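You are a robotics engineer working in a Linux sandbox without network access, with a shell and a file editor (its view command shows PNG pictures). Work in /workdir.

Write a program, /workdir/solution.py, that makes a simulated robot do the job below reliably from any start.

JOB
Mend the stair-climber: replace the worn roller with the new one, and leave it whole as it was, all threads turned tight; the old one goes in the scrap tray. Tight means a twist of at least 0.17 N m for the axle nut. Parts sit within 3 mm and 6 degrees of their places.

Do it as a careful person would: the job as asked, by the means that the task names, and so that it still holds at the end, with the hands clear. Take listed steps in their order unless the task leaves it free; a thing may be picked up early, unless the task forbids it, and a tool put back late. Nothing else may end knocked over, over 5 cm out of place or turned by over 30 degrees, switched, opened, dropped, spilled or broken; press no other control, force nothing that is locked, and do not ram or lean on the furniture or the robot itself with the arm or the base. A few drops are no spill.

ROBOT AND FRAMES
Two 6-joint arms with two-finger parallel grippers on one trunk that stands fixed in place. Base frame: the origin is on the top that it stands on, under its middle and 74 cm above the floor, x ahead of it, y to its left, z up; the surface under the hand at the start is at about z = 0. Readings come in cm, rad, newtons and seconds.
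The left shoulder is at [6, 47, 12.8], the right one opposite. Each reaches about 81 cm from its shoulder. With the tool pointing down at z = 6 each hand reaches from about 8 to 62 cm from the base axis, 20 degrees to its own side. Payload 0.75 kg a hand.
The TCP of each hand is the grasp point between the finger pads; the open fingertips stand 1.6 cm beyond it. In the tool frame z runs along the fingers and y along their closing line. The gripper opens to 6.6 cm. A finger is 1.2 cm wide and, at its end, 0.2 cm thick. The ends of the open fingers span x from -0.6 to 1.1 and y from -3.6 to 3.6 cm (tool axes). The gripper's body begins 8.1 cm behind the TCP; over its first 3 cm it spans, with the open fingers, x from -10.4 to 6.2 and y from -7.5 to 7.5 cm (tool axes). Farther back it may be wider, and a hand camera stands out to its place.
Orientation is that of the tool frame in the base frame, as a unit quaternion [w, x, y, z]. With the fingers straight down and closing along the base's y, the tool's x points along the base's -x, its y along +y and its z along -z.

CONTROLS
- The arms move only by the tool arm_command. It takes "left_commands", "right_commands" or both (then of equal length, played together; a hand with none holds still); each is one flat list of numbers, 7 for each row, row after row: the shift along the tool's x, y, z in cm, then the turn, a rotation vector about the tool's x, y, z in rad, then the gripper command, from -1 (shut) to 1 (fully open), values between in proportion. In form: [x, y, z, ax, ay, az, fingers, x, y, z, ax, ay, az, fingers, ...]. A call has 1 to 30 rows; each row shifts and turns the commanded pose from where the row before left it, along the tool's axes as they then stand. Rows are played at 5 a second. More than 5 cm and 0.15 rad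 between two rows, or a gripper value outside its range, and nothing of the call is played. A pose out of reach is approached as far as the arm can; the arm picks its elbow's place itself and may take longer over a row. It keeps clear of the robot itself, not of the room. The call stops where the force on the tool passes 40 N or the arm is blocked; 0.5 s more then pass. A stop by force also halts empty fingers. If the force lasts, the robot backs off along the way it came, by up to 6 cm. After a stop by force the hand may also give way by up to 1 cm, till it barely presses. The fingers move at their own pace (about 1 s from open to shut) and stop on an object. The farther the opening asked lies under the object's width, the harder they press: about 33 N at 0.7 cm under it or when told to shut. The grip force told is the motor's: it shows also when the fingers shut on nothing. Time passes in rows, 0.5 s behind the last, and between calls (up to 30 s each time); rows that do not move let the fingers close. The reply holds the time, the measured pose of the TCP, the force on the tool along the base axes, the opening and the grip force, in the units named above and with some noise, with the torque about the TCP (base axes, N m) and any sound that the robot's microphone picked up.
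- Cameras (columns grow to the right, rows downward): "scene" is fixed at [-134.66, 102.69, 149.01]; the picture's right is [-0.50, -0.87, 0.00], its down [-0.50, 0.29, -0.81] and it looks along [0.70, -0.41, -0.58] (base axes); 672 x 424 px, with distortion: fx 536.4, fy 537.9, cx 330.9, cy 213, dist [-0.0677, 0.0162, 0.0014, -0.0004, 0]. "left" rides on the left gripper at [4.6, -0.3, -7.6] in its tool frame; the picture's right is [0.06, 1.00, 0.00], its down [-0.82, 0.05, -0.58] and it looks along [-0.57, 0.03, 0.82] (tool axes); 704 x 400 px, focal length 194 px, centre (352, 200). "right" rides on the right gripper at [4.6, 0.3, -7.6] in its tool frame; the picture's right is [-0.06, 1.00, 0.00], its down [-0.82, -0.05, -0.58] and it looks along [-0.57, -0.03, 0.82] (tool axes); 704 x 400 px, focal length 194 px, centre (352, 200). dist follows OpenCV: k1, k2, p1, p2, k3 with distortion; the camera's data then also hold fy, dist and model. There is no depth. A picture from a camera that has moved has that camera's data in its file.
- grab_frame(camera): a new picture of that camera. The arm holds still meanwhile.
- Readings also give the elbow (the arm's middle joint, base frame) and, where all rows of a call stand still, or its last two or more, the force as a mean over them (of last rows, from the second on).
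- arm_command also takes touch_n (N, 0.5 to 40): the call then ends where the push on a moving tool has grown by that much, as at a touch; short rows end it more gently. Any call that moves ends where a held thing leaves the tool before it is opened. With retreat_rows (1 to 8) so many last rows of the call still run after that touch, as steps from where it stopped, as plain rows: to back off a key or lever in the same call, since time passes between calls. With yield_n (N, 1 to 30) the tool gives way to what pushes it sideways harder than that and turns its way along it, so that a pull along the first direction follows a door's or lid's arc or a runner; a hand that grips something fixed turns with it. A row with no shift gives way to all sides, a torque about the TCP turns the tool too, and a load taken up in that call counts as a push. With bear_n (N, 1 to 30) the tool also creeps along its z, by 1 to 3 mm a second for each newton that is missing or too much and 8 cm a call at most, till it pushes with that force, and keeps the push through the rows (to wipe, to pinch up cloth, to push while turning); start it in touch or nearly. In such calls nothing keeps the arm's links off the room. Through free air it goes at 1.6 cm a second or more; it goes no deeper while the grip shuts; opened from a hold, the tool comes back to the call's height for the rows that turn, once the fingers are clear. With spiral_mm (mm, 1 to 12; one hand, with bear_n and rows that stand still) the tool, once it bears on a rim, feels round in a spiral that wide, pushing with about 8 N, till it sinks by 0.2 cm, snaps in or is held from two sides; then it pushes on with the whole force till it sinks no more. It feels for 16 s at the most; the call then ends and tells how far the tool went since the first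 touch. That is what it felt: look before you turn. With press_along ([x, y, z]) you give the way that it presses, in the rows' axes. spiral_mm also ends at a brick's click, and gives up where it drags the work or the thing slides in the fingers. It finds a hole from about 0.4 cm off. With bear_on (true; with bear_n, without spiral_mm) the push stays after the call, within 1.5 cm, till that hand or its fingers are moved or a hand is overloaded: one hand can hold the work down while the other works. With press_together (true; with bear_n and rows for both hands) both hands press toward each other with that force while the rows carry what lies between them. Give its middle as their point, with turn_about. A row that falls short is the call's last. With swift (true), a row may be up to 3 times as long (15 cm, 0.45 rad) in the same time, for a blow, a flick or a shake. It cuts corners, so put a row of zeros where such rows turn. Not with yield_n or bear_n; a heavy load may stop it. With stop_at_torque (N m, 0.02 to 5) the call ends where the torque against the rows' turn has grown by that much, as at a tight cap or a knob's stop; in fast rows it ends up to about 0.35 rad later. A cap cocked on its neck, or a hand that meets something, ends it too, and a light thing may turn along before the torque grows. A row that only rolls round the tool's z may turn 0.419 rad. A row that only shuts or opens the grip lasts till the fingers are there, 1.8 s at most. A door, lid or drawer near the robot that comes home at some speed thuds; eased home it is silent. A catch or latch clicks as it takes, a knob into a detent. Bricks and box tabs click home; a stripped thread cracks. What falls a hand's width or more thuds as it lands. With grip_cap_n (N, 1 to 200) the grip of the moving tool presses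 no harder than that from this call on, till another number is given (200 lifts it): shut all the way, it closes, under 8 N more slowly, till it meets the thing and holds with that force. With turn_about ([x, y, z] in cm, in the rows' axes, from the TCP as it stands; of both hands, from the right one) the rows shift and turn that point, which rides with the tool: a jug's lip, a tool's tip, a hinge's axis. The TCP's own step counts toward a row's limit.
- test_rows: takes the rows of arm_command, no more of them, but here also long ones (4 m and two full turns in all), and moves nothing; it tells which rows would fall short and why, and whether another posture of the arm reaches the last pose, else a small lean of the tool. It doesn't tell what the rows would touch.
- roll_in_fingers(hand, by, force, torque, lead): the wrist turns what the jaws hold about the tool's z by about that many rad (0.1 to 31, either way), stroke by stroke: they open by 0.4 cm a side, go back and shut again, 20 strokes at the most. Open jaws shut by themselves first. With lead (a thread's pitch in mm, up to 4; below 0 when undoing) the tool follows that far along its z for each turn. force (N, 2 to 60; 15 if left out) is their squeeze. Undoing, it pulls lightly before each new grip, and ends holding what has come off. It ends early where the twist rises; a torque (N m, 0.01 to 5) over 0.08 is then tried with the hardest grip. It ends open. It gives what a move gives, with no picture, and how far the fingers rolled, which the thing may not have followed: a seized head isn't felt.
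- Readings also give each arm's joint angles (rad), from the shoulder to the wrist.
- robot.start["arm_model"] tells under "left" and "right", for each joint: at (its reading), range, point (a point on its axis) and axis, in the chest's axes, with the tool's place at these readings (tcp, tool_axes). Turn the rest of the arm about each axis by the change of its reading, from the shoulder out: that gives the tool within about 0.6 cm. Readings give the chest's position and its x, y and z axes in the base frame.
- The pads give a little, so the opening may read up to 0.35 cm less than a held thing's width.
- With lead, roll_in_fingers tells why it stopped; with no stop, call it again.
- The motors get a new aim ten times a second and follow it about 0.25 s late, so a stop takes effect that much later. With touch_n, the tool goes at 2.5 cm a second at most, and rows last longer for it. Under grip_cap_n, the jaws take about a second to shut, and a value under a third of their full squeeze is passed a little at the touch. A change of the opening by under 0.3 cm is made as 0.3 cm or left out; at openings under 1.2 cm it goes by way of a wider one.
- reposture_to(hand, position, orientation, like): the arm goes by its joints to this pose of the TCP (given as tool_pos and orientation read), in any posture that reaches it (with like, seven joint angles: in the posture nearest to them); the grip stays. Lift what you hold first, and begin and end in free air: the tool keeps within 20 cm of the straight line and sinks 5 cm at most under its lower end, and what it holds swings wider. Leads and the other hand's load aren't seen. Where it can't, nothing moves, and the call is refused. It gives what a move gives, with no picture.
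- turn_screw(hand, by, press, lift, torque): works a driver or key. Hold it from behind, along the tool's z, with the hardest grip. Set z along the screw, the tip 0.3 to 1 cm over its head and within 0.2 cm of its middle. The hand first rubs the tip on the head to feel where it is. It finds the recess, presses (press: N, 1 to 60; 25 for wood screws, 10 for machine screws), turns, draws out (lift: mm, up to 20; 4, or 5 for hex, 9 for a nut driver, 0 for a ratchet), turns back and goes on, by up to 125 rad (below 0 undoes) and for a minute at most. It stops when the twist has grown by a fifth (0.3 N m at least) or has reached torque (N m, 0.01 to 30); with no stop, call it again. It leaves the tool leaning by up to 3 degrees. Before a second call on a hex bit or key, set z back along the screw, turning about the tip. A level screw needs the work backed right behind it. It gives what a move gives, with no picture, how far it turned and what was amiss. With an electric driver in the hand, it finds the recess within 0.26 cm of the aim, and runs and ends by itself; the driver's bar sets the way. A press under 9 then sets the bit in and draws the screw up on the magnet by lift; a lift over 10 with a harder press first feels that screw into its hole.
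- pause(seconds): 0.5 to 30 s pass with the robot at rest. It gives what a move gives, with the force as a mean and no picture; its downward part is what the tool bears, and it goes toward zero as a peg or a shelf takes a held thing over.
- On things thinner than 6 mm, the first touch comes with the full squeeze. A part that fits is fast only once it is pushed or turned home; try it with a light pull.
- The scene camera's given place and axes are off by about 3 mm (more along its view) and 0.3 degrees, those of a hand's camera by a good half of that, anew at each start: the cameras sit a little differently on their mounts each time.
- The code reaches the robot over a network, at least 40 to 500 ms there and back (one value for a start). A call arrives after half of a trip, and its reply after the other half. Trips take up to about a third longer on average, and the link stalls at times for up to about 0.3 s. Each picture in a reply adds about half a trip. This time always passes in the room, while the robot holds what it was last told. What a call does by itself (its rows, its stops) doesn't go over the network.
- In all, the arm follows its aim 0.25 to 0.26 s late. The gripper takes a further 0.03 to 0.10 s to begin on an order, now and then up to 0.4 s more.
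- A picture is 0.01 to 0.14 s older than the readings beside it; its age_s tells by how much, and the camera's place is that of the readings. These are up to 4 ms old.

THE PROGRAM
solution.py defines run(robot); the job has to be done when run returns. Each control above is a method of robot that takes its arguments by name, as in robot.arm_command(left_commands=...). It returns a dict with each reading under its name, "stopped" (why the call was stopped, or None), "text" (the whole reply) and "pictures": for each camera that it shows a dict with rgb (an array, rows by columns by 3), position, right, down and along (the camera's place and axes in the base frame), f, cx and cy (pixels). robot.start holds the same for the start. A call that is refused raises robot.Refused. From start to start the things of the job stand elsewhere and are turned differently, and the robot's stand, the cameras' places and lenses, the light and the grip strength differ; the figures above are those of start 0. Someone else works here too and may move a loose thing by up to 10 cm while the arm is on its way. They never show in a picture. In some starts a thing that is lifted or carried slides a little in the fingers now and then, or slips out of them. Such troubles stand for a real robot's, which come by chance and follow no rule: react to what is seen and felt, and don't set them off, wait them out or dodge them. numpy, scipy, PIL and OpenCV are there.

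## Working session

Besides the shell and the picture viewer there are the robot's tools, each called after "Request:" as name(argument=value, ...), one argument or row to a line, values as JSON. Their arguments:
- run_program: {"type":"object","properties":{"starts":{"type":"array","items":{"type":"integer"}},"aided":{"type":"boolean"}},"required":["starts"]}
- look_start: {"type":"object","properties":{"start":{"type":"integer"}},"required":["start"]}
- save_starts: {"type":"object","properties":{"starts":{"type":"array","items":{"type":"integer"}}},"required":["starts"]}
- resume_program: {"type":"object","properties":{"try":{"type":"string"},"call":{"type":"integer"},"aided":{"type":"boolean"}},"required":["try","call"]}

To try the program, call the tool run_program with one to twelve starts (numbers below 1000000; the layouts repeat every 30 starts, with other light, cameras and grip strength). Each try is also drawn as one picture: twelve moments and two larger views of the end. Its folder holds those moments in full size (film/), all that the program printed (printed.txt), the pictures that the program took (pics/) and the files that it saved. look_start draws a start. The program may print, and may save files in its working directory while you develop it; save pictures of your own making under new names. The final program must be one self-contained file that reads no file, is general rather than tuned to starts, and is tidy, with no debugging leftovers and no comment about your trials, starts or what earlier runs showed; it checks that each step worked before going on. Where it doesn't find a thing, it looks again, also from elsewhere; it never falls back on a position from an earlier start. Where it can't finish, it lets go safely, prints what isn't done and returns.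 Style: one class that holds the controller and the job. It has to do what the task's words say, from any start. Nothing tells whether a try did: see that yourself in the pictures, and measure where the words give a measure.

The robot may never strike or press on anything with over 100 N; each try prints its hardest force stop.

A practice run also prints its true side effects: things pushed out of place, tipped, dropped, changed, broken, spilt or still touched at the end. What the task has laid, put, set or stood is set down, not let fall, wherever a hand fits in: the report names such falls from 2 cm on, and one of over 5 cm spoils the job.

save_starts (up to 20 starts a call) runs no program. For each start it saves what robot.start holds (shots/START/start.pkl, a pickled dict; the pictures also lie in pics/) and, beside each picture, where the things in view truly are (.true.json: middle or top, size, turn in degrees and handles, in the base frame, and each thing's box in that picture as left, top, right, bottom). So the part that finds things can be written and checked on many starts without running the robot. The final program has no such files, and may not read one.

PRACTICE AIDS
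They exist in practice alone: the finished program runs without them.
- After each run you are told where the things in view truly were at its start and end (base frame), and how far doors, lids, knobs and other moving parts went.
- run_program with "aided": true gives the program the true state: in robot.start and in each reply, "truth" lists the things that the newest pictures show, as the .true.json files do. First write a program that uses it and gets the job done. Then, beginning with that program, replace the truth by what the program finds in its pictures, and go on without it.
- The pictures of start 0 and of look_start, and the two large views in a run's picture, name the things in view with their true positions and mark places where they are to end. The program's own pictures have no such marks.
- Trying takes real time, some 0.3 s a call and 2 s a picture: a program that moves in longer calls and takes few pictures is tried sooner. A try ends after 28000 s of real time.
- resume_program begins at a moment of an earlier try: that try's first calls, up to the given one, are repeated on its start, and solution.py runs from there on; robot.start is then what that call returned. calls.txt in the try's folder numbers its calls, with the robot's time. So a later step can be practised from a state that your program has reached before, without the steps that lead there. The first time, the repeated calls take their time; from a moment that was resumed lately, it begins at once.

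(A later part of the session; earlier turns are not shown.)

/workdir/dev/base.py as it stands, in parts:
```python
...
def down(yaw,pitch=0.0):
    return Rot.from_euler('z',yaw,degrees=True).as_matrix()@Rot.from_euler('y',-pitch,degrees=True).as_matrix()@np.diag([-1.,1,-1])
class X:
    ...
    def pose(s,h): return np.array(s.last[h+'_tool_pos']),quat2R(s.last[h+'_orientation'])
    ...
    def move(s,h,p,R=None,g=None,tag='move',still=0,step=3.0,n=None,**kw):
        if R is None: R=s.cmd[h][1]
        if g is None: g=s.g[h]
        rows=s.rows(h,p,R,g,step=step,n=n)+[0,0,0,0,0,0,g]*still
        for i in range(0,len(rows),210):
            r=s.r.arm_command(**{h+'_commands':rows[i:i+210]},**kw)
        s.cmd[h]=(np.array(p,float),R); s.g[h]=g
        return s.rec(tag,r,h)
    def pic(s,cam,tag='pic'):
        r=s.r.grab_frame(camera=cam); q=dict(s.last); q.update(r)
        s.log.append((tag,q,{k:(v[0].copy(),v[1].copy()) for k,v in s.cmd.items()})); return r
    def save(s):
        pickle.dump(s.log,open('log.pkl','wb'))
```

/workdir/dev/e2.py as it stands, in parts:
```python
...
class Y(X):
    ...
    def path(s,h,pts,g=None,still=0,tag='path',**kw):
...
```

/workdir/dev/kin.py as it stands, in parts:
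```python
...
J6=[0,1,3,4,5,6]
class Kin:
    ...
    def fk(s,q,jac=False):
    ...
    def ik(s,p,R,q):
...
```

```bash
cd /workdir; cat > dev/e3.py <<'E'
class Y(X):
    def __init__(s,robot):
        super().__init__(robot); s.K={h:Kin(robot.start,h) for h in('left','right')}; s.out=open('out.txt','w')
        s.c=np.zeros(6); s.hw=np.array([5,14,10,12,6,6])*1e-3
    def q(s,h):
        q=np.array(s.last[h+'_joint angles'])[J6]; p,R,J=s.K[h].fk(q,True); pm,Rm=s.pose(h)
        A=np.vstack([np.eye(6)/8e-4,J[:3]/0.012,J[3:]/8e-4]); b=np.r_[np.zeros(6),(pm-p)/0.012,Rot.from_matrix(Rm@R.T).as_rotvec()/8e-4]
        return q+np.linalg.lstsq(A,b,rcond=None)[0]
    def qs(s,h,qs,still=0,tag='qs'):
        rows=[];g=s.g[h]
        for q in qs:
            p,R=s.K[h].fk(q); rows+=s.rows(h,p,R,g); s.cmd[h]=(p,R)
        rows+=[0,0,0,0,0,0,g]*still
        r=s.r.arm_command(**{h+'_commands':rows}); s.last=r; s.qc=qs[-1]; s.log.append((tag,r,dict(s.cmd)))
    def rep(s,h,tag,qt,p):
        print(tag,'e',np.round((qt-s.q(h))*1e3,1),'lag',np.round((s.qc-s.q(h))*1e3).astype(int),'p',np.round(s.pose(h)[0]-p,2),s.last['right_wrist_force'],s.last['right_torque'],file=s.out)
def run(robot):
    np.set_printoptions(suppress=True,linewidth=200)
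    x=Y(robot); h='right'; K=x.K[h]
    T={t['name']:t for t in robot.start['truth']}
    H=np.array(T['hub cap']['centre']); H[2]=0
    p,R=x.cmd['left']; x.move('left',[22,36,27],down(-30))
    p,R=x.cmd[h]; x.move(h,[19,-22,28],down(55)); x.move(h,H+[0,0,20],down(74))
    rng=np.random.default_rng(0)
    for mode in ['int','dit','dit2']:
      for k in range(4):
        p=H+[0,0,15.5]+rng.uniform(-1,1,3)*[2,2,0.5]; R=down(rng.uniform(50,100)); qt=K.ik(p,R,x.q(h))
        x.move(h,p+[0,0,2],R); x.qs(h,[qt+x.c],still=2); x.rep(h,mode+' first',qt,p)
        if mode=='int':
            for i in range(7):
                q=x.q(h); e=qt-q; lag=x.qc-q; qc=x.qc.copy()
                for j in range(6):
                    if abs(e[j])>8e-4:
                        d=np.sign(e[j]); qc[j]=q[j]+d*max(d*lag[j],0.6*x.hw[j]+d*[0,-4,-1,0,0,0][j]*1e-3)+e[j]*0.8
                x.qs(h,[qc],still=2); x.rep(h,'  int',qt,p)
        else:
            for i in range(3):
                n=16 if mode=='dit' else 10
                amp=np.linspace(1.9,0.5,n) if mode=='dit' else np.linspace(2.6,0.6,n)
                x.qs(h,[qt+x.c+x.hw*a*(-1)**k for k,a in enumerate(amp)]+[qt+x.c],still=1); x.rep(h,'  '+mode,qt,p); x.c+=qt-x.q(h)
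        x.pic(h)
    x.save()
E
cat dev/base.py dev/kin.py dev/e3.py > solution.py
```

```text
(no output)
```

Request:
run_program(
  starts=[1,16],
  aided=true,
)

```text
start 1: the program ran to its end; ended at 184 s after 91 calls; force stops 0; side effects: none; picture: runs/006_start1/film.png
truly, at the start (base frame, cm): inner star plate middle [27.8, -10.0, 5.4], turned -90.0 degrees; trolley roller middle [31.7, -10.0, 4.7], turned -90.0 degrees; brass spacer middle [31.7, -10.0, 6.2], turned -90.0 degrees; trolley roller middle [23.9, -5.5, 4.7], turned -90.0 degrees; roller middle [22.1, -29.3, 1.0], turned 121.0 degrees; outer star plate middle [27.8, -10.0, 7.5], turned -90.0 degrees; hub collar middle [26.5, -10.0, 8.7], turned -90.0 degrees; axle nut middle [31.7, -10.0, 8.0], turned -90.0 degrees; axle nut middle [23.9, -5.5, 8.0], turned -90.0 degrees; axle nut middle [23.9, -14.5, 8.0], turned -90.0 degrees; hub cap middle [26.5, -10.0, 10.2], turned -90.0 degrees; worn roller middle [23.9, -14.5, 4.7], turned -90.0 degrees; scrap top [14.1, 14.9, 0.4], turned -124.0 degrees; climber leaflet middle [48.9, 3.5, 13.3], turned -82.0 degrees; scrap tray middle [14.1, 14.9, 1.5], turned -124.0 degrees
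truly, at the end (base frame, cm): inner star plate middle [27.8, -10.0, 5.4], turned -90.0 degrees; trolley roller middle [31.7, -10.0, 4.7], turned -90.0 degrees; brass spacer middle [31.7, -10.0, 6.2], turned -90.0 degrees; trolley roller middle [23.9, -5.5, 4.7], turned -90.0 degrees; roller middle [22.1, -29.3, 1.0], turned 121.0 degrees; outer star plate middle [27.8, -10.0, 7.5], turned -90.0 degrees; hub collar middle [26.5, -10.0, 8.7], turned -90.0 degrees; axle nut middle [31.7, -10.0, 8.0], turned -90.0 degrees; axle nut middle [23.9, -5.5, 8.0], turned -90.0 degrees; axle nut middle [23.9, -14.5, 8.0], turned -90.0 degrees; hub cap middle [26.5, -10.0, 10.2], turned -90.0 degrees; worn roller middle [23.9, -14.5, 4.7], turned -90.0 degrees; scrap top [14.1, 14.9, 0.4], turned -124.0 degrees; climber leaflet middle [48.9, 3.5, 13.3], turned -82.0 degrees; scrap tray middle [14.1, 14.9, 1.5], turned -124.0 degrees
move t 2.8 pos [22.07 35.76 26.93] d [ 0.07 -0.24 -0.07] dR [-0.5 -0.1 -0.1] F [5.7, -5.0, 4.6] T [-0.23, -0.17, 0.03] w 6.6 0.1 None []
move t 4.8 pos [ 19.27 -21.69  27.51] d [ 0.27  0.31 -0.49] dR [-1.   0.2 -0.6] F [4.8, 9.4, 6.6] T [-0.19, 0.15, -0.03] w 6.6 0.0 None []
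move t 6.7 pos [ 26.2  -10.39  20.28] d [-0.3  -0.39  0.28] dR [-0.4 -0.4  0.1] F [-6.3, -10.3, -4.5] T [-0.2, 0.2, -0.04] w 6.6 0.1 None []
move t 8.0 pos [ 27.1  -10.77  17.39] d [0.05 0.15 0.35] dR [ 0.2 -0.5  0.6] F [1.5, 4.6, 4.4] T [-0.24, 0.04, 0.04] w 6.6 0.0 None []
move t 19.8 pos [27.75 -8.62 17.59] d [-0.   -0.27 -0.02] dR [-0.3 -0.2 -0.6] F [-5.7, -12.1, -4.9] T [0.16, -0.04, -0.06] w 6.6 0.0 None []
move t 31.6 pos [26.74 -8.26 16.49] d [ 0.07 -0.   -1.33] dR [-1.9  0.5  0.2] F [-0.9, -3.3, -6.3] T [0.25, -0.05, 0.01] w 6.6 0.0 None []
move t 42.5 pos [ 28.17 -11.49  16.72] d [ 0.24  0.38 -1.01] dR [-1.1  0.1 -0.2] F [7.0, 12.1, 1.5] T [0.2, -0.19, -0.02] w 6.6 0.0 None []
move t 53.9 pos [ 27.99 -10.08  17.39] d [ 0.04 -0.25  0.09] dR [-0.1 -0.5 -0.3] F [-6.1, -12.0, -3.1] T [0.18, -0.18, -0.06] w 6.6 0.1 None []
move t 72.1 pos [ 24.76 -11.24  16.72] d [ 0.15  0.26 -0.95] dR [-0.9  0.3 -0.5] F [6.8, 10.2, 0.9] T [0.25, -0.07, -0.04] w 6.6 0.0 None []
move t 90.4 pos [ 26.78 -10.65  18.05] d [-0.18 -0.18  0.05] dR [ 0.  -0.3 -0.3] F [-6.4, -10.3, -4.6] T [0.22, -0.09, -0.01] w 6.6 0.0 None []
move t 108.9 pos [27.36 -9.66 17.75] d [ 0.12 -0.26  0.06] dR [ 0.1 -0.2  0.2] F [-6.2, -10.9, -5.2] T [0.17, -0.19, 0.02] w 6.6 0.1 None []
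move t 126.8 pos [25.31 -9.22 16.12] d [ 0.27 -0.11 -1.41] dR [-1.8  0.9  0.3] F [1.0, 1.1, -4.6] T [0.24, -0.13, 0.01] w 6.6 0.1 None []
move t 141.1 pos [26.13 -8.73 17.9 ] d [-0.31 -0.29 -0.03] dR [-0.2 -0.3 -0.1] F [-6.3, -10.9, -5.1] T [0.24, -0.01, 0.02] w 6.6 0.0 None []
move t 155.4 pos [ 26.99 -10.44  16.34] d [ 0.2   0.27 -1.25] dR [-1.1  0.4  0.3] F [5.8, 12.6, 0.3] T [0.22, -0.07, -0.07] w 6.6 0.1 None []
move t 170.1 pos [26.22 -8.77 17.23] d [ 0.15 -0.33  0.  ] dR [ 0.   0.  -0.5] F [-4.6, -11.6, -4.8] T [0.2, -0.07, -0.03] w 6.6 0.0 None []

start 16: the program ran to its end; ended at 194 s after 91 calls; force stops 0; side effects: none; picture: runs/006_start16/film.png
truly, at the start (base frame, cm): inner star plate middle [17.8, -10.0, 5.4], turned -90.0 degrees; trolley roller middle [21.7, -10.0, 4.7], turned -90.0 degrees; brass spacer middle [21.7, -10.0, 6.2], turned -90.0 degrees; trolley roller middle [13.9, -5.5, 4.7], turned -90.0 degrees; roller middle [23.5, -31.5, 1.0], turned -82.0 degrees; outer star plate middle [17.8, -10.0, 7.5], turned -90.0 degrees; hub collar middle [16.5, -10.0, 8.7], turned -90.0 degrees; axle nut middle [21.7, -10.0, 8.0], turned -90.0 degrees; axle nut middle [13.9, -5.5, 8.0], turned -90.0 degrees; axle nut middle [13.9, -14.5, 8.0], turned -90.0 degrees; hub cap middle [16.5, -10.0, 10.2], turned -90.0 degrees; worn roller middle [13.9, -14.5, 4.7], turned -90.0 degrees; scrap top [15.0, 20.7, 0.4], turned -78.0 degrees; climber leaflet middle [42.0, 2.1, 13.3], turned -89.0 degrees; scrap tray middle [15.0, 20.7, 1.5], turned -78.0 degrees
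truly, at the end (base frame, cm): inner star plate middle [17.8, -10.0, 5.4], turned -90.0 degrees; trolley roller middle [21.7, -10.0, 4.7], turned -90.0 degrees; brass spacer middle [21.7, -10.0, 6.2], turned -90.0 degrees; trolley roller middle [13.9, -5.5, 4.7], turned -90.0 degrees; roller middle [23.5, -31.5, 1.0], turned -82.0 degrees; outer star plate middle [17.8, -10.0, 7.5], turned -90.0 degrees; hub collar middle [16.5, -10.0, 8.7], turned -90.0 degrees; axle nut middle [21.7, -10.0, 8.0], turned -90.0 degrees; axle nut middle [13.9, -5.5, 8.0], turned -90.0 degrees; axle nut middle [13.9, -14.5, 8.0], turned -90.0 degrees; hub cap middle [16.5, -10.0, 10.2], turned -90.0 degrees; worn roller middle [13.9, -14.5, 4.7], turned -90.0 degrees; scrap top [15.0, 20.7, 0.4], turned -78.0 degrees; climber leaflet middle [42.0, 2.1, 13.3], turned -89.0 degrees; scrap tray middle [15.0, 20.7, 1.5], turned -78.0 degrees
move t 3.1 pos [22.   36.13 26.92] d [ 0.    0.13 -0.08] dR [-0.6 -0.2  0.1] F [4.8, -4.3, 3.3] T [-0.11, -0.35, 0.01] w 6.59 0.1 None []
move t 5.7 pos [ 19.06 -22.25  27.87] d [ 0.06 -0.25 -0.13] dR [-0.  -0.7 -0.4] F [-3.1, -6.7, -6.1] T [0.33, -0.15, -0.02] w 6.59 0.0 None []
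move t 7.4 pos [ 16.58 -10.41  19.79] d [ 0.08 -0.41 -0.21] dR [-0.6 -0.7 -0.6] F [-1.8, -8.7, -2.9] T [-0.34, 0.04, -0.02] w 6.59 0.1 None []
move t 8.8 pos [ 17.05 -10.86  16.83] d [ 0.    0.06 -0.21] dR [-0.7 -0.7  0.6] F [1.8, 4.7, 3.3] T [-0.25, 0.02, 0.02] w 6.59 0.0 None []
move t 21.9 pos [17.84 -8.52 17.51] d [ 0.09 -0.17 -0.1 ] dR [-0.3 -0.7 -0.8] F [-1.9, -10.9, -2.9] T [0.31, 0.01, -0.04] w 6.59 0.0 None []
move t 35.0 pos [16.83 -8.45 16.56] d [ 0.16 -0.19 -1.26] dR [-1.7 -0.4  0.2] F [0.3, -0.8, -5.8] T [0.31, -0.03, 0.0] w 6.59 0.0 None []
move t 47.4 pos [ 17.85 -11.16  16.9 ] d [-0.08  0.71 -0.83] dR [-1.5 -0.4 -0.2] F [2.9, 11.7, 0.8] T [0.31, 0.01, -0.04] w 6.59 0.0 None []
move t 59.9 pos [ 18.24 -10.08  17.1 ] d [ 0.29 -0.25 -0.2 ] dR [-0.1 -0.8 -0.5] F [-2.2, -9.7, -3.2] T [0.32, -0.01, -0.03] w 6.59 0.0 None []
move t 78.3 pos [ 14.9  -11.31  16.58] d [ 0.29  0.19 -1.09] dR [-1.3 -0.6 -0.5] F [2.8, 10.5, 0.1] T [0.35, -0.02, -0.03] w 6.59 0.2 None []
move t 97.0 pos [ 16.96 -10.58  17.96] d [-0.   -0.11 -0.04] dR [-0.3 -0.8 -0. ] F [-2.6, -9.1, -4.4] T [0.28, -0.04, -0.05] w 6.59 0.0 None []
move t 115.8 pos [17.26 -9.58 17.63] d [ 0.02 -0.18 -0.06] dR [-0.2 -1.   0.4] F [-1.8, -9.1, -4.3] T [0.3, -0.01, 0.01] w 6.59 0.1 None []
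move t 134.0 pos [15.43 -9.25 16.76] d [ 0.39 -0.14 -0.77] dR [-1.3 -0.5  0.2] F [-0.7, -5.1, -5.0] T [0.27, -0.02, 0.0] w 6.59 0.1 None []
move t 149.2 pos [16.32 -8.55 17.88] d [-0.12 -0.11 -0.05] dR [-0.  -1.  -0.1] F [-3.1, -10.2, -3.1] T [0.28, 0.05, -0.03] w 6.59 0.1 None []
move t 164.6 pos [ 16.72 -10.55  16.45] d [-0.07  0.16 -1.14] dR [-1.4 -0.4  0.4] F [2.6, 12.3, 1.3] T [0.14, 0.02, -0.02] w 6.59 0.1 None []
move t 180.0 pos [16.17 -8.77 17.15] d [ 0.1  -0.33 -0.08] dR [ 0.  -0.9 -0.6] F [-2.8, -10.1, -4.0] T [0.31, 0.01, -0.04] w 6.59 0.1 None []
```

```bash
cd /workdir; cut -d'[' -f1-4 runs/006_start1/out.txt | tr -s ' ' | sed -n '1,24p;33,70p'; echo; cut -d'[' -f1-4 runs/006_start16/out.txt | tr -s ' '| sed -n '1,16p;33,70p' | sed 's/lag.*p / /'
```

```text
int first e [-3.6 10.2 5.6 6.3 -0.1 1.6] lag [-4 10 6 6 0 2] p [0.03 0.12 0.59] 
 int e [-3.6 0.4 3.6 4.6 -1.1 -4.9] lag [-6 9 8 11 -1 -2] p [-0.02 0.09 0.13] 
 int e [ 0. 0.3 0.1 -1.5 0.2 -0.5] lag [-6 8 7 8 -3 -3] p [-0.02 0.02 0.02] 
 int e [ 1.3 -0.8 -1.3 9. 1.6 -0.9] lag [-4 7 6 2 -2 -3] p [ 0.2 -0.11 -0.07] 
 int e [-2.1 -0.2 -1.4 3.4 -1.6 1.7] lag [ 1 -12 -8 9 2 -2] p [-0.05 -0.05 -0.05] 
 int e [-2.6 0. 2.4 3.9 -1.1 -2.4] lag [ -5 -12 -5 12 -4 1] p [0. 0.05 0.07] 
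 int e [-1. 0. 2.3 -3.9 2.3 0.6] lag [ -6 -12 7 7 -2 -2] p [-0.04 0.15 0.07] 
 int e [ 0.3 -0. 1.7 9.5 -3.1 0.9] lag [ -5 -12 8 3 0 -2] p [ 0.17 -0.12 0.05] 
int first e [-1.4 11.3 2.1 7.4 -0.2 -7.5] lag [-1 11 2 7 0 -7] p [ 0.09 -0.02 0.56] 
 int e [-1.7 0. 0.6 5.5 -0.2 -2.2] lag [-4 9 5 11 0 -8] p [ 0.04 -0. 0.02] 
 int e [-1.1 -0.3 0.1 -0.4 -0.8 -0.5] lag [-5 9 5 10 -1 -8] p [-0.05 0.02 -0.01] 
 int e [-1.1 -0.1 -1.5 -0.4 -0.1 -0.5] lag [-6 9 3 10 0 -8] p [-0.06 -0. -0.05] 
 int e [ 2.3 -5. 3. -2.6 -2.7 2.3] lag [-4 4 -4 8 -3 -5] p [ 0.07 -0. -0.13] 
 int e [-0.8 -5.3 1.8 9.9 0.5 -3.3] lag [ 2 -17 6 3 -3 0] p [ 0.18 -0.02 -0.18] 
 int e [-1.3 -4.2 0.3 6. 0.9 -3.3] lag [ -4 -20 6 11 -2 -6] p [ 0.08 0.01 -0.18] 
 int e [-0.3 -4. -1.9 0.4 1.3 -1.9] lag [ -4 -23 4 10 5 -7] p [-0. -0. -0.24] 
int first e [ -2.1 -19.2 9.8 9.3 -7. -2.6] lag [ -2 -19 10 9 -7 -3] p [ 0.16 0.1 -0.56] 
 int e [ -1.7 -18.6 2.7 1.6 -1.5 -2.8] lag [ -4 -34 11 9 -7 -6] p [ 0.01 0.1 -0.74] 
 int e [-0.1 -1.6 -3.5 -0.4 3.7 -1.9] lag [ -4 -32 7 8 -3 -7] p [-0.01 -0. -0.17] 
 int e [ 0.9 -0.3 0.9 -3.1 -3. 0.7] lag [ -3 -32 -5 6 0 -6] p [-0.03 -0.03 0.01] 
 int e [-1.5 2.7 -0.9 9.6 1.8 1.9] lag [ 1 -29 4 3 -1 -5] p [ 0.12 -0.05 0.09] 
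 int e [-1.7 3. -0.6 7.5 -2.7 -4.7] lag [-4 7 -7 13 1 -1] p [ 0.04 -0.1 0.11] 
 int e [-1.7 -0.5 3.3 -3. -3.7 -4. ] lag [-6 6 -3 8 -7 -7] p [-0.1 0.07 0.08] 
 int e [ 0.9 -1.4 3.6 9.6 -0.5 3.6] lag [-4 5 8 3 -7 -2] p [ 0.25 -0.04 0.05] 
dit first e [-0.5 4.8 11.1 6.9 -4.8 -3.6] lag [-1 5 11 7 -5 -4] p [0.19 0.09 0.54] 
 dit e [-1.8 -6.8 0.3 7.8 -1.5 0.4] lag [-2 -7 0 8 -2 0] p [ 0.07 -0.04 -0.28] 
 dit e [-1.1 -0.9 -1.3 2. 1.1 -3.5] lag [-3 -8 -1 10 0 -3] p [-0. 0. -0.08] 
 dit e [ 1. -3.5 3.4 -2.5 -0.4 2.3] lag [ -2 -11 2 7 -1 -1] p [ 0.05 0.07 -0.04] 
dit first e [ -2.4 -14.1 2.5 0.4 0.5 -3.9] lag [ -4 -25 5 8 0 -5] p [-0.01 0.14 -0.49] 
 dit e [ 2.6 -1. -0.8 -3.5 1.9 1.9] lag [ 1 -12 2 4 1 1] p [ 0.05 -0.01 -0.06] 
 dit e [-3.6 0.2 0.9 -0.4 -4.1 -3.1] lag [ -3 -12 2 3 -3 -2] p [-0.15 0.02 0.04] 
 dit e [ 1.4 1.1 -3.1 4.7 2.3 1.9] lag [ -2 -11 -1 8 -1 0] p [ 0.12 -0.1 -0.05] 
dit first e [-0.3 16.3 11.7 -1.7 -5.3 -2.7] lag [-2 5 11 6 -6 -3] p [0.03 0.13 1.03] 
 dit e [ 2.4 0.7 -2.3 -3.6 5. 3.7] lag [ 1 -10 -3 5 4 4] p [ 0.05 0.03 -0.04] 
 dit e [ 0.1 1.4 1.4 -2.4 -5. -4.9] lag [ 1 -9 -2 2 -1 -1] p [-0.07 -0.03 0.1 ] 
 dit e [-1.6 0.2 3. 4.9 0. 1.7] lag [-1 -9 1 7 -1 0] p [0.07 0.06 0.09] 
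dit first e [ 2.8 13.3 6.1 -2.8 -0.6 3.8] lag [ 2 5 7 4 -1 4] p [0.11 0.05 0.75] 
 dit e [ 1.2 -1.9 -2.9 -3. 4.8 2. ] lag [ 1 -11 -2 4 4 2] p [ 0.02 0.03 -0.17] 
 dit e [-0.6 1.1 -3. 0.8 -4.7 -2. ] lag [ 0 -9 -5 5 -1 0] p [-0.08 -0.14 -0.04] 
 dit e [ 0.5 -3.4 6.2 2.1 -8.3 0.2] lag [ 0 -13 2 7 -9 1] p [ 0.06 -0.03 0.04] 
dit2 first e [ 1.2 -15.6 4.4 0.5 1.2 3.9] lag [ 2 -28 6 8 -8 5] p [ 0.13 0.12 -0.54] 
 dit2 e [-1.6 1.8 -3.1 -1.4 6.9 -4.7] lag [ -1 -11 -1 6 -2 -4] p [-0.05 0.09 -0.02] 
 dit2 e [ 2.2 -0.2 -0.4 -3.1 -0.7 2.3] lag [ 1 -11 -2 3 -3 -2] p [ 0.03 -0.03 -0.02] 
 dit2 e [-1.8 4.9 -1.4 3.3 2.6 0.1] lag [-1 -6 -3 6 0 -2] p [-0. 0.01 0.16] 
dit2 first e [ 0.3 14.6 5.3 -2. -4.1 -1.5] lag [ 0 8 2 4 -4 -3] p [-0.01 0. 0.81] 
 dit2 e [ 0. -6.5 1.9 1.6 -1.3 -0.3] lag [ -1 -13 -1 8 -1 -2] p [ 0.06 0.02 -0.22] 
 dit2 e [ 2.5 4.9 -0.4 1.4 2.9 1.4] lag [ 2 -8 -2 9 1 0] p [ 0.14 -0.03 0.21] 
 dit2 e [ 0.8 -4.4 -5.5 -4.4 -0.8 4.7] lag [ 3 -12 -7 4 1 4] p [-0.1 -0.09 -0.35] 
dit2 first e [ -0.4 -14.3 4.9 3.3 1.9 2.4] lag [ 2 -27 -2 8 3 7] p [ 0.15 0.15 -0.45] 
 dit2 e [-1.2 1.6 3.4 -1.9 -1.2 -4.6] lag [ 1 -11 -4 3 -1 0] p [-0.04 0.09 0.17] 
 dit2 e [ 1.6 7. -3.5 2.5 3. 5.5] lag [ 3 -4 -7 5 2 5] p [ 0.08 -0.1 0.2 ] 
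 dit2 e [-1.7 -8.9 4.6 -1. -1.5 -5.4] lag [ 1 -13 -3 4 1 0] p [-0.02 0.14 -0.23] 
dit2 first e [-0.3 15.5 8.9 0.3 -2.7 -0.1] lag [ 1 3 6 4 -2 0] p [0.05 0.11 0.94] 
 dit2 e [-0.7 2.8 -0.7 0.7 1.9 3.1] lag [ 1 -10 -3 5 3 3] p [-0.01 0.03 0.1 ] 
 dit2 e [-0.2 1.2 1.9 1.4 -0.8 -7.8] lag [ 0 -9 -2 6 2 -5] p [0.03 0.02 0.11] 
 dit2 e [ 0. -3.8 0.1 -1.9 -1.4 5.4] lag [ 0 -12 -1 4 1 0] p [-0.04 -0. -0.16] 

int first e [-8.3 5.2 1.7 15.9 -3. -3.2]  [-0.02 -0.01 0.25] 
 int e [-1.6 2.2 -3.6 4. 3.5 -2.9]  [ 0.01 -0.03 -0.02] 
 int e [-0.6 -3.9 0.6 3.3 -1.3 -3.7]  [ 0.03 -0.01 -0.13] 
 int e [ 0.3 -4.6 2.8 3.1 -0.7 -3.2]  [ 0.09 0.05 -0.09] 
 int e [ 2. -3.7 -4. -6.6 5.5 1.3]  [-0.05 0.03 -0.25] 
 int e [ -3.7 -4. 0. 15.4 1.7 -10.2]  [ 0.17 0.01 -0.14] 
 int e [-4.5 -3. 2. 14. -2.3 -5.7]  [ 0.09 -0.02 -0.05] 
 int e [-3.7 -2.6 1.9 3.8 -2.5 -5. ]  [-0.06 0.03 -0.04] 
int first e [ -3.8 3.4 2.7 13.5 -2.4 -12.5]  [ 0.11 -0.01 0.22] 
 int e [-3.4 -2.1 1.7 6. -1.6 -4. ]  [-0.01 0.03 -0.03] 
 int e [-2.7 -1.6 -5.5 6.2 5.9 4.3]  [-0. -0.02 -0.23] 
 int e [ 0.8 -2. -1.9 -2. 0.7 -2.3]  [-0.01 -0.03 -0.14] 
 int e [ 1.1 -2. -1.1 19.7 3.1 -5.1]  [ 0.42 -0.08 -0.11] 
 int e [-7. -1.5 -1.4 9.6 2.7 -4.6]  [-0.08 0.05 -0.1 ] 
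 int e [-3.6 -1.1 -1.3 -0. 2.6 0.6]  [-0.13 0.06 -0.08] 
 int e [-0.3 -0.8 -1.2 0.1 3. 3.7]  [ 0.01 0.04 -0.07] 
dit first e [-2.5 3.1 5.3 15.6 -1.5 -8. ]  [0.23 0.03 0.28] 
 dit e [ -6.1 -10.4 -5.3 16.9 1.8 -11.1]  [ 0.07 -0.1 -0.55] 
 dit e [ 5.6 1.9 -4.9 0. 1.7 9.8]  [ 0.19 -0.17 -0.07] 
 dit e [ -9.3 1.6 -2.7 0.2 5.9 -10.8]  [-0.33 0.15 -0.02] 
dit first e [ 4.9 -12.6 10.7 1.8 -9.6 6.5]  [ 0.24 0.07 -0.15] 
 dit e [ 4.1 -4.7 9. 1.5 -6. 2.7]  [0.2 0.08 0.09] 
 dit e [ 0.1 -0.4 -2.7 1.3 0.9 1.1]  [ 0.02 -0.06 -0.09] 
 dit e [-0.2 4.1 1.7 2. -5.2 0.9]  [ 0.01 -0.07 0.2 ] 
dit first e [-3.8 9.6 17.7 -2.7 -8.4 -2.7]  [-0.12 0.3 0.89] 
 dit e [-2.2 -6. 7. -3.1 -1.8 -1.5]  [-0.1 0.21 -0.03] 
 dit e [ 1.3 3.2 -6.3 0.4 5.6 1.1]  [ 0.04 -0.07 -0.06] 
 dit e [-2.4 -0.5 -1. -0.6 0.4 -1.2]  [-0.1 0.02 -0.05] 
dit first e [-1.5 15.6 5. 1.2 -2.7 1.6]  [-0.03 0.04 0.76] 
 dit e [ 2.4 -4.8 8.5 0.1 -3.9 5.1]  [0.14 0.13 0.06] 
 dit e [-3.8 0.7 -1.6 1. -1.6 -7.7]  [-0.14 -0.03 -0.01] 
 dit e [ 4.8 4.1 2.9 -3. 0.8 6.3]  [0.15 0.04 0.24] 
dit2 first e [ 0.7 -4.4 4.3 1.8 -7.2 3.7]  [ 0.06 -0.03 -0.05] 
 dit2 e [ 3.3 -1. -5.7 1.8 -0.4 2.6]  [ 0.12 -0.19 -0.21] 
 dit2 e [-2.6 -0.7 5.9 -2.4 -0.4 -1. ]  [-0.11 0.17 0.14] 
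 dit2 e [-1.5 2.5 -0.8 1.9 3.2 -6.5]  [-0.01 0.04 0.07] 
dit2 first e [ 0.3 11.7 5.1 0.3 -7.5 -1.1]  [-0. -0.07 0.62] 
 dit2 e [ 1.8 -3.5 -2.3 1.8 -5. 3.4]  [ 0.06 -0.17 -0.21] 
 dit2 e [-0.9 6.2 -8.2 -1.2 9.4 1.3]  [-0.07 -0.02 0.01] 
 dit2 e [ -0.2 -12. 6. -1.4 -3.3 0.4]  [-0. 0.13 -0.3 ] 
dit2 first e [-5.4 -4.2 -6. 2.8 -0.2 -6.1]  [-0.19 -0.11 -0.33] 
 dit2 e [-1.6 9. -1.9 1.6 1.6 -4. ]  [-0.05 -0.03 0.29] 
 dit2 e [ 2. -0.9 -8.4 -1.1 1.1 0.1]  [-0.01 -0.21 -0.27] 
 dit2 e [-1. 1.9 7.4 -0.4 -3.7 1.3]  [-0.02 0.12 0.29] 
dit2 first e [ 3.9 13.5 8.7 -0. -7.3 1.2]  [0.16 0.01 0.79] 
 dit2 e [-2.9 0.7 -2.1 0.4 -1.7 -2.1]  [-0.13 -0.07 -0.04] 
 dit2 e [ 4.4 -4.4 4. -2.2 0.6 5.3]  [ 0.16 0.09 -0.05] 
 dit2 e [-3.1 2.7 -1.3 3.4 3.2 -3. ]  [-0.05 0.03 0.07] 
```

```bash
cd /workdir
python3 - <<'E'
import sys,pickle,numpy as np
sys.path.insert(0,'dev')
from kin import *; from base import *
np.set_printoptions(linewidth=200,suppress=True,precision=2)
for s,run in((1,'006_start1'),(16,'006_start16'),(3,'005_start3'),(15,'005_start15'),(0,'004_start0')):
    K=Kin(pickle.load(open(f'shots/{s}/start.pkl','rb')),'right'); A=[];B=[]
    for tag,r,c in pickle.load(open(f'runs/{run}/log.pkl','rb'))[2:]:
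        if tag=='pic':continue
        q=np.array(r['right_joint angles'])[J6]; p,R,J=K.fk(q,True); qc=K.ik(*c['right'],q)
        A.append(qc-q); B.append(J[:3].T@r['right_wrist_force']/100+J[3:].T@r['right_torque'])
    A=np.array(A);B=np.array(B); o=[np.polyfit(A[:,j],B[:,j],1) for j in range(6)]
    print(s,'k',np.array([x[0] for x in o]),'zero',np.array([-x[1]/x[0]*1e3 for x in o]),'res',np.array([np.std(B[:,j]-np.polyval(o[j],A[:,j])) for j in range(6)]),'tau',np.percentile(B,3,axis=0),np.percentile(B,97,axis=0))
E
```

```text
1 k [ -35.3   -27.89 -266.78   -2.2    25.95   -2.72] zero [ 0.25 -8.93 -1.97 11.7  13.09 -1.81] res [0.25 1.1  1.57 0.12 1.43 0.03] tau [-0.53 -1.96 -4.05 -0.22 -2.76 -0.04] [0.48 2.37 4.13 0.21 2.42 0.06]
16 k [ -33.63  -18.29 -161.22   -5.85   59.41   -2.33] zero [-4.67 -3.74 -3.79 15.93  6.58 -7.48] res [0.22 0.82 1.56 0.12 1.08 0.02] tau [-0.43 -1.32 -3.57 -0.22 -2.5  -0.05] [0.51 1.76 3.22 0.23 1.85 0.04]
3 k [ -30.93  -22.36 -190.28   -8.38   52.04   -2.04] zero [ -6.22 -39.5    0.99  -2.77   0.92 -19.2 ] res [0.19 0.85 0.94 0.14 0.77 0.03] tau [-0.49 -2.03 -2.96 -0.33 -1.52 -0.08] [0.2  1.16 2.91 0.13 1.3  0.03]
15 k [-11.32 -31.34 -80.36 -28.74 -35.19  -2.05] zero [-11.32 -23.7  -10.32   4.65  -4.06 -15.26] res [0.17 0.51 1.22 0.14 0.72 0.03] tau [-0.41 -1.43 -2.6  -0.32 -1.47 -0.07] [0.29 0.45 1.92 0.33 1.14 0.03]
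0 k [ -48.44  -22.19 -300.52   41.95  168.8    -5.15] zero [-4.55 -1.91 -1.23 10.34 -2.15 -7.66] res [0.21 0.76 1.01 0.11 0.99 0.02] tau [-0.46 -1.2  -2.74 -0.22 -1.57 -0.05] [0.35 1.73 3.35 0.19 2.   0.05]
```

```bash
cd /workdir; python3 - <<'E'
import sys,pickle,numpy as np
sys.path.insert(0,'dev')
from kin import *; from base import *
np.set_printoptions(linewidth=200,suppress=True,precision=2)
for s,run in((1,'006_start1'),(16,'006_start16'),(0,'004_start0')):
    K=Kin(pickle.load(open(f'shots/{s}/start.pkl','rb')),'right'); D=[]
    for tag,r,c in pickle.load(open(f'runs/{run}/log.pkl','rb'))[4:]:
        if tag=='pic':continue
        q=np.array(r['right_joint angles'])[J6]; p,R,J=K.fk(q,True); qc=K.ik(*c['right'],q); J[:3]/=100
        D.append((qc-q,J,np.r_[r['right_wrist_force'],r['right_torque']]))
    for name,f in (('full',lambda J:np.linalg.inv(J.T)[:3]),('pos',lambda J:np.linalg.pinv(J[:3].T))):
        A=np.vstack([np.c_[-f(J)*l,f(J)] for l,J,w in D]); b=np.concatenate([w[:3] for l,J,w in D])
        x=np.linalg.lstsq(A.T@A+1e-6*np.eye(12),A.T@b,rcond=None)[0]; print(s,name,'k',x[:6],'res',np.std((A@x-b).reshape(-1,3),0))
    A=np.array([np.r_[l,1] for l,J,w in D]); B=np.array([w for l,J,w in D]); X=np.linalg.lstsq(A,B,rcond=None)[0]
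    if s!=0: print(X[:6].T, np.std(A@X-B,0))
E
```

```text
1 full k [  41.87   85.52  137.66 -149.53  -83.47   -7.51] res [1.84 3.44 2.05]
1 pos k [ 42.7   97.37 409.26   5.25 237.08 -81.09] res [2.05 3.71 2.63]
[[ 200.4  -141.67  348.77   31.38  208.5   -20.38]
 [ 151.42 -249.66  659.91  -11.41  396.8    19.21]
 [ 175.64   88.    460.88   87.14  165.87    6.08]
 [ -18.51   -2.57   -8.98  -12.74   17.16   -2.81]
 [   7.43    1.03    2.78   -3.02  -12.14   -0.47]
 [  -1.74    0.21   -0.77    2.93   -1.24    3.69]] [1.75 3.29 1.81 0.14 0.08 0.02]
16 full k [  38.39   83.78   65.07 -134.25   15.75  -10.59] res [1.1  3.77 2.1 ]
16 pos k [ 40.23  80.93 287.     7.84 157.27  91.45] res [1.17 4.08 2.42]
[[  79.34  -70.17  101.43   69.6    43.63  -25.8 ]
 [ -71.45 -254.27  370.56  276.72  201.5    64.64]
 [  43.8    80.57  303.46   96.11   60.15  -11.33]
 [  -4.03   -1.92    0.06  -16.34   21.86    3.33]
 [   3.57    1.49    3.4    -9.67   -1.6    -3.54]
 [   0.73   -0.18   -0.85    3.59   -1.35    1.87]] [1.05 3.72 2.05 0.19 0.07 0.02]
0 full k [ 74.21 109.52 144.28 -26.95  69.78 -36.55] res [0.65 1.71 1.16]
0 pos k [ 60.72  98.1  419.98 -51.34  80.39  18.66] res [0.77 2.8  2.  ]
```

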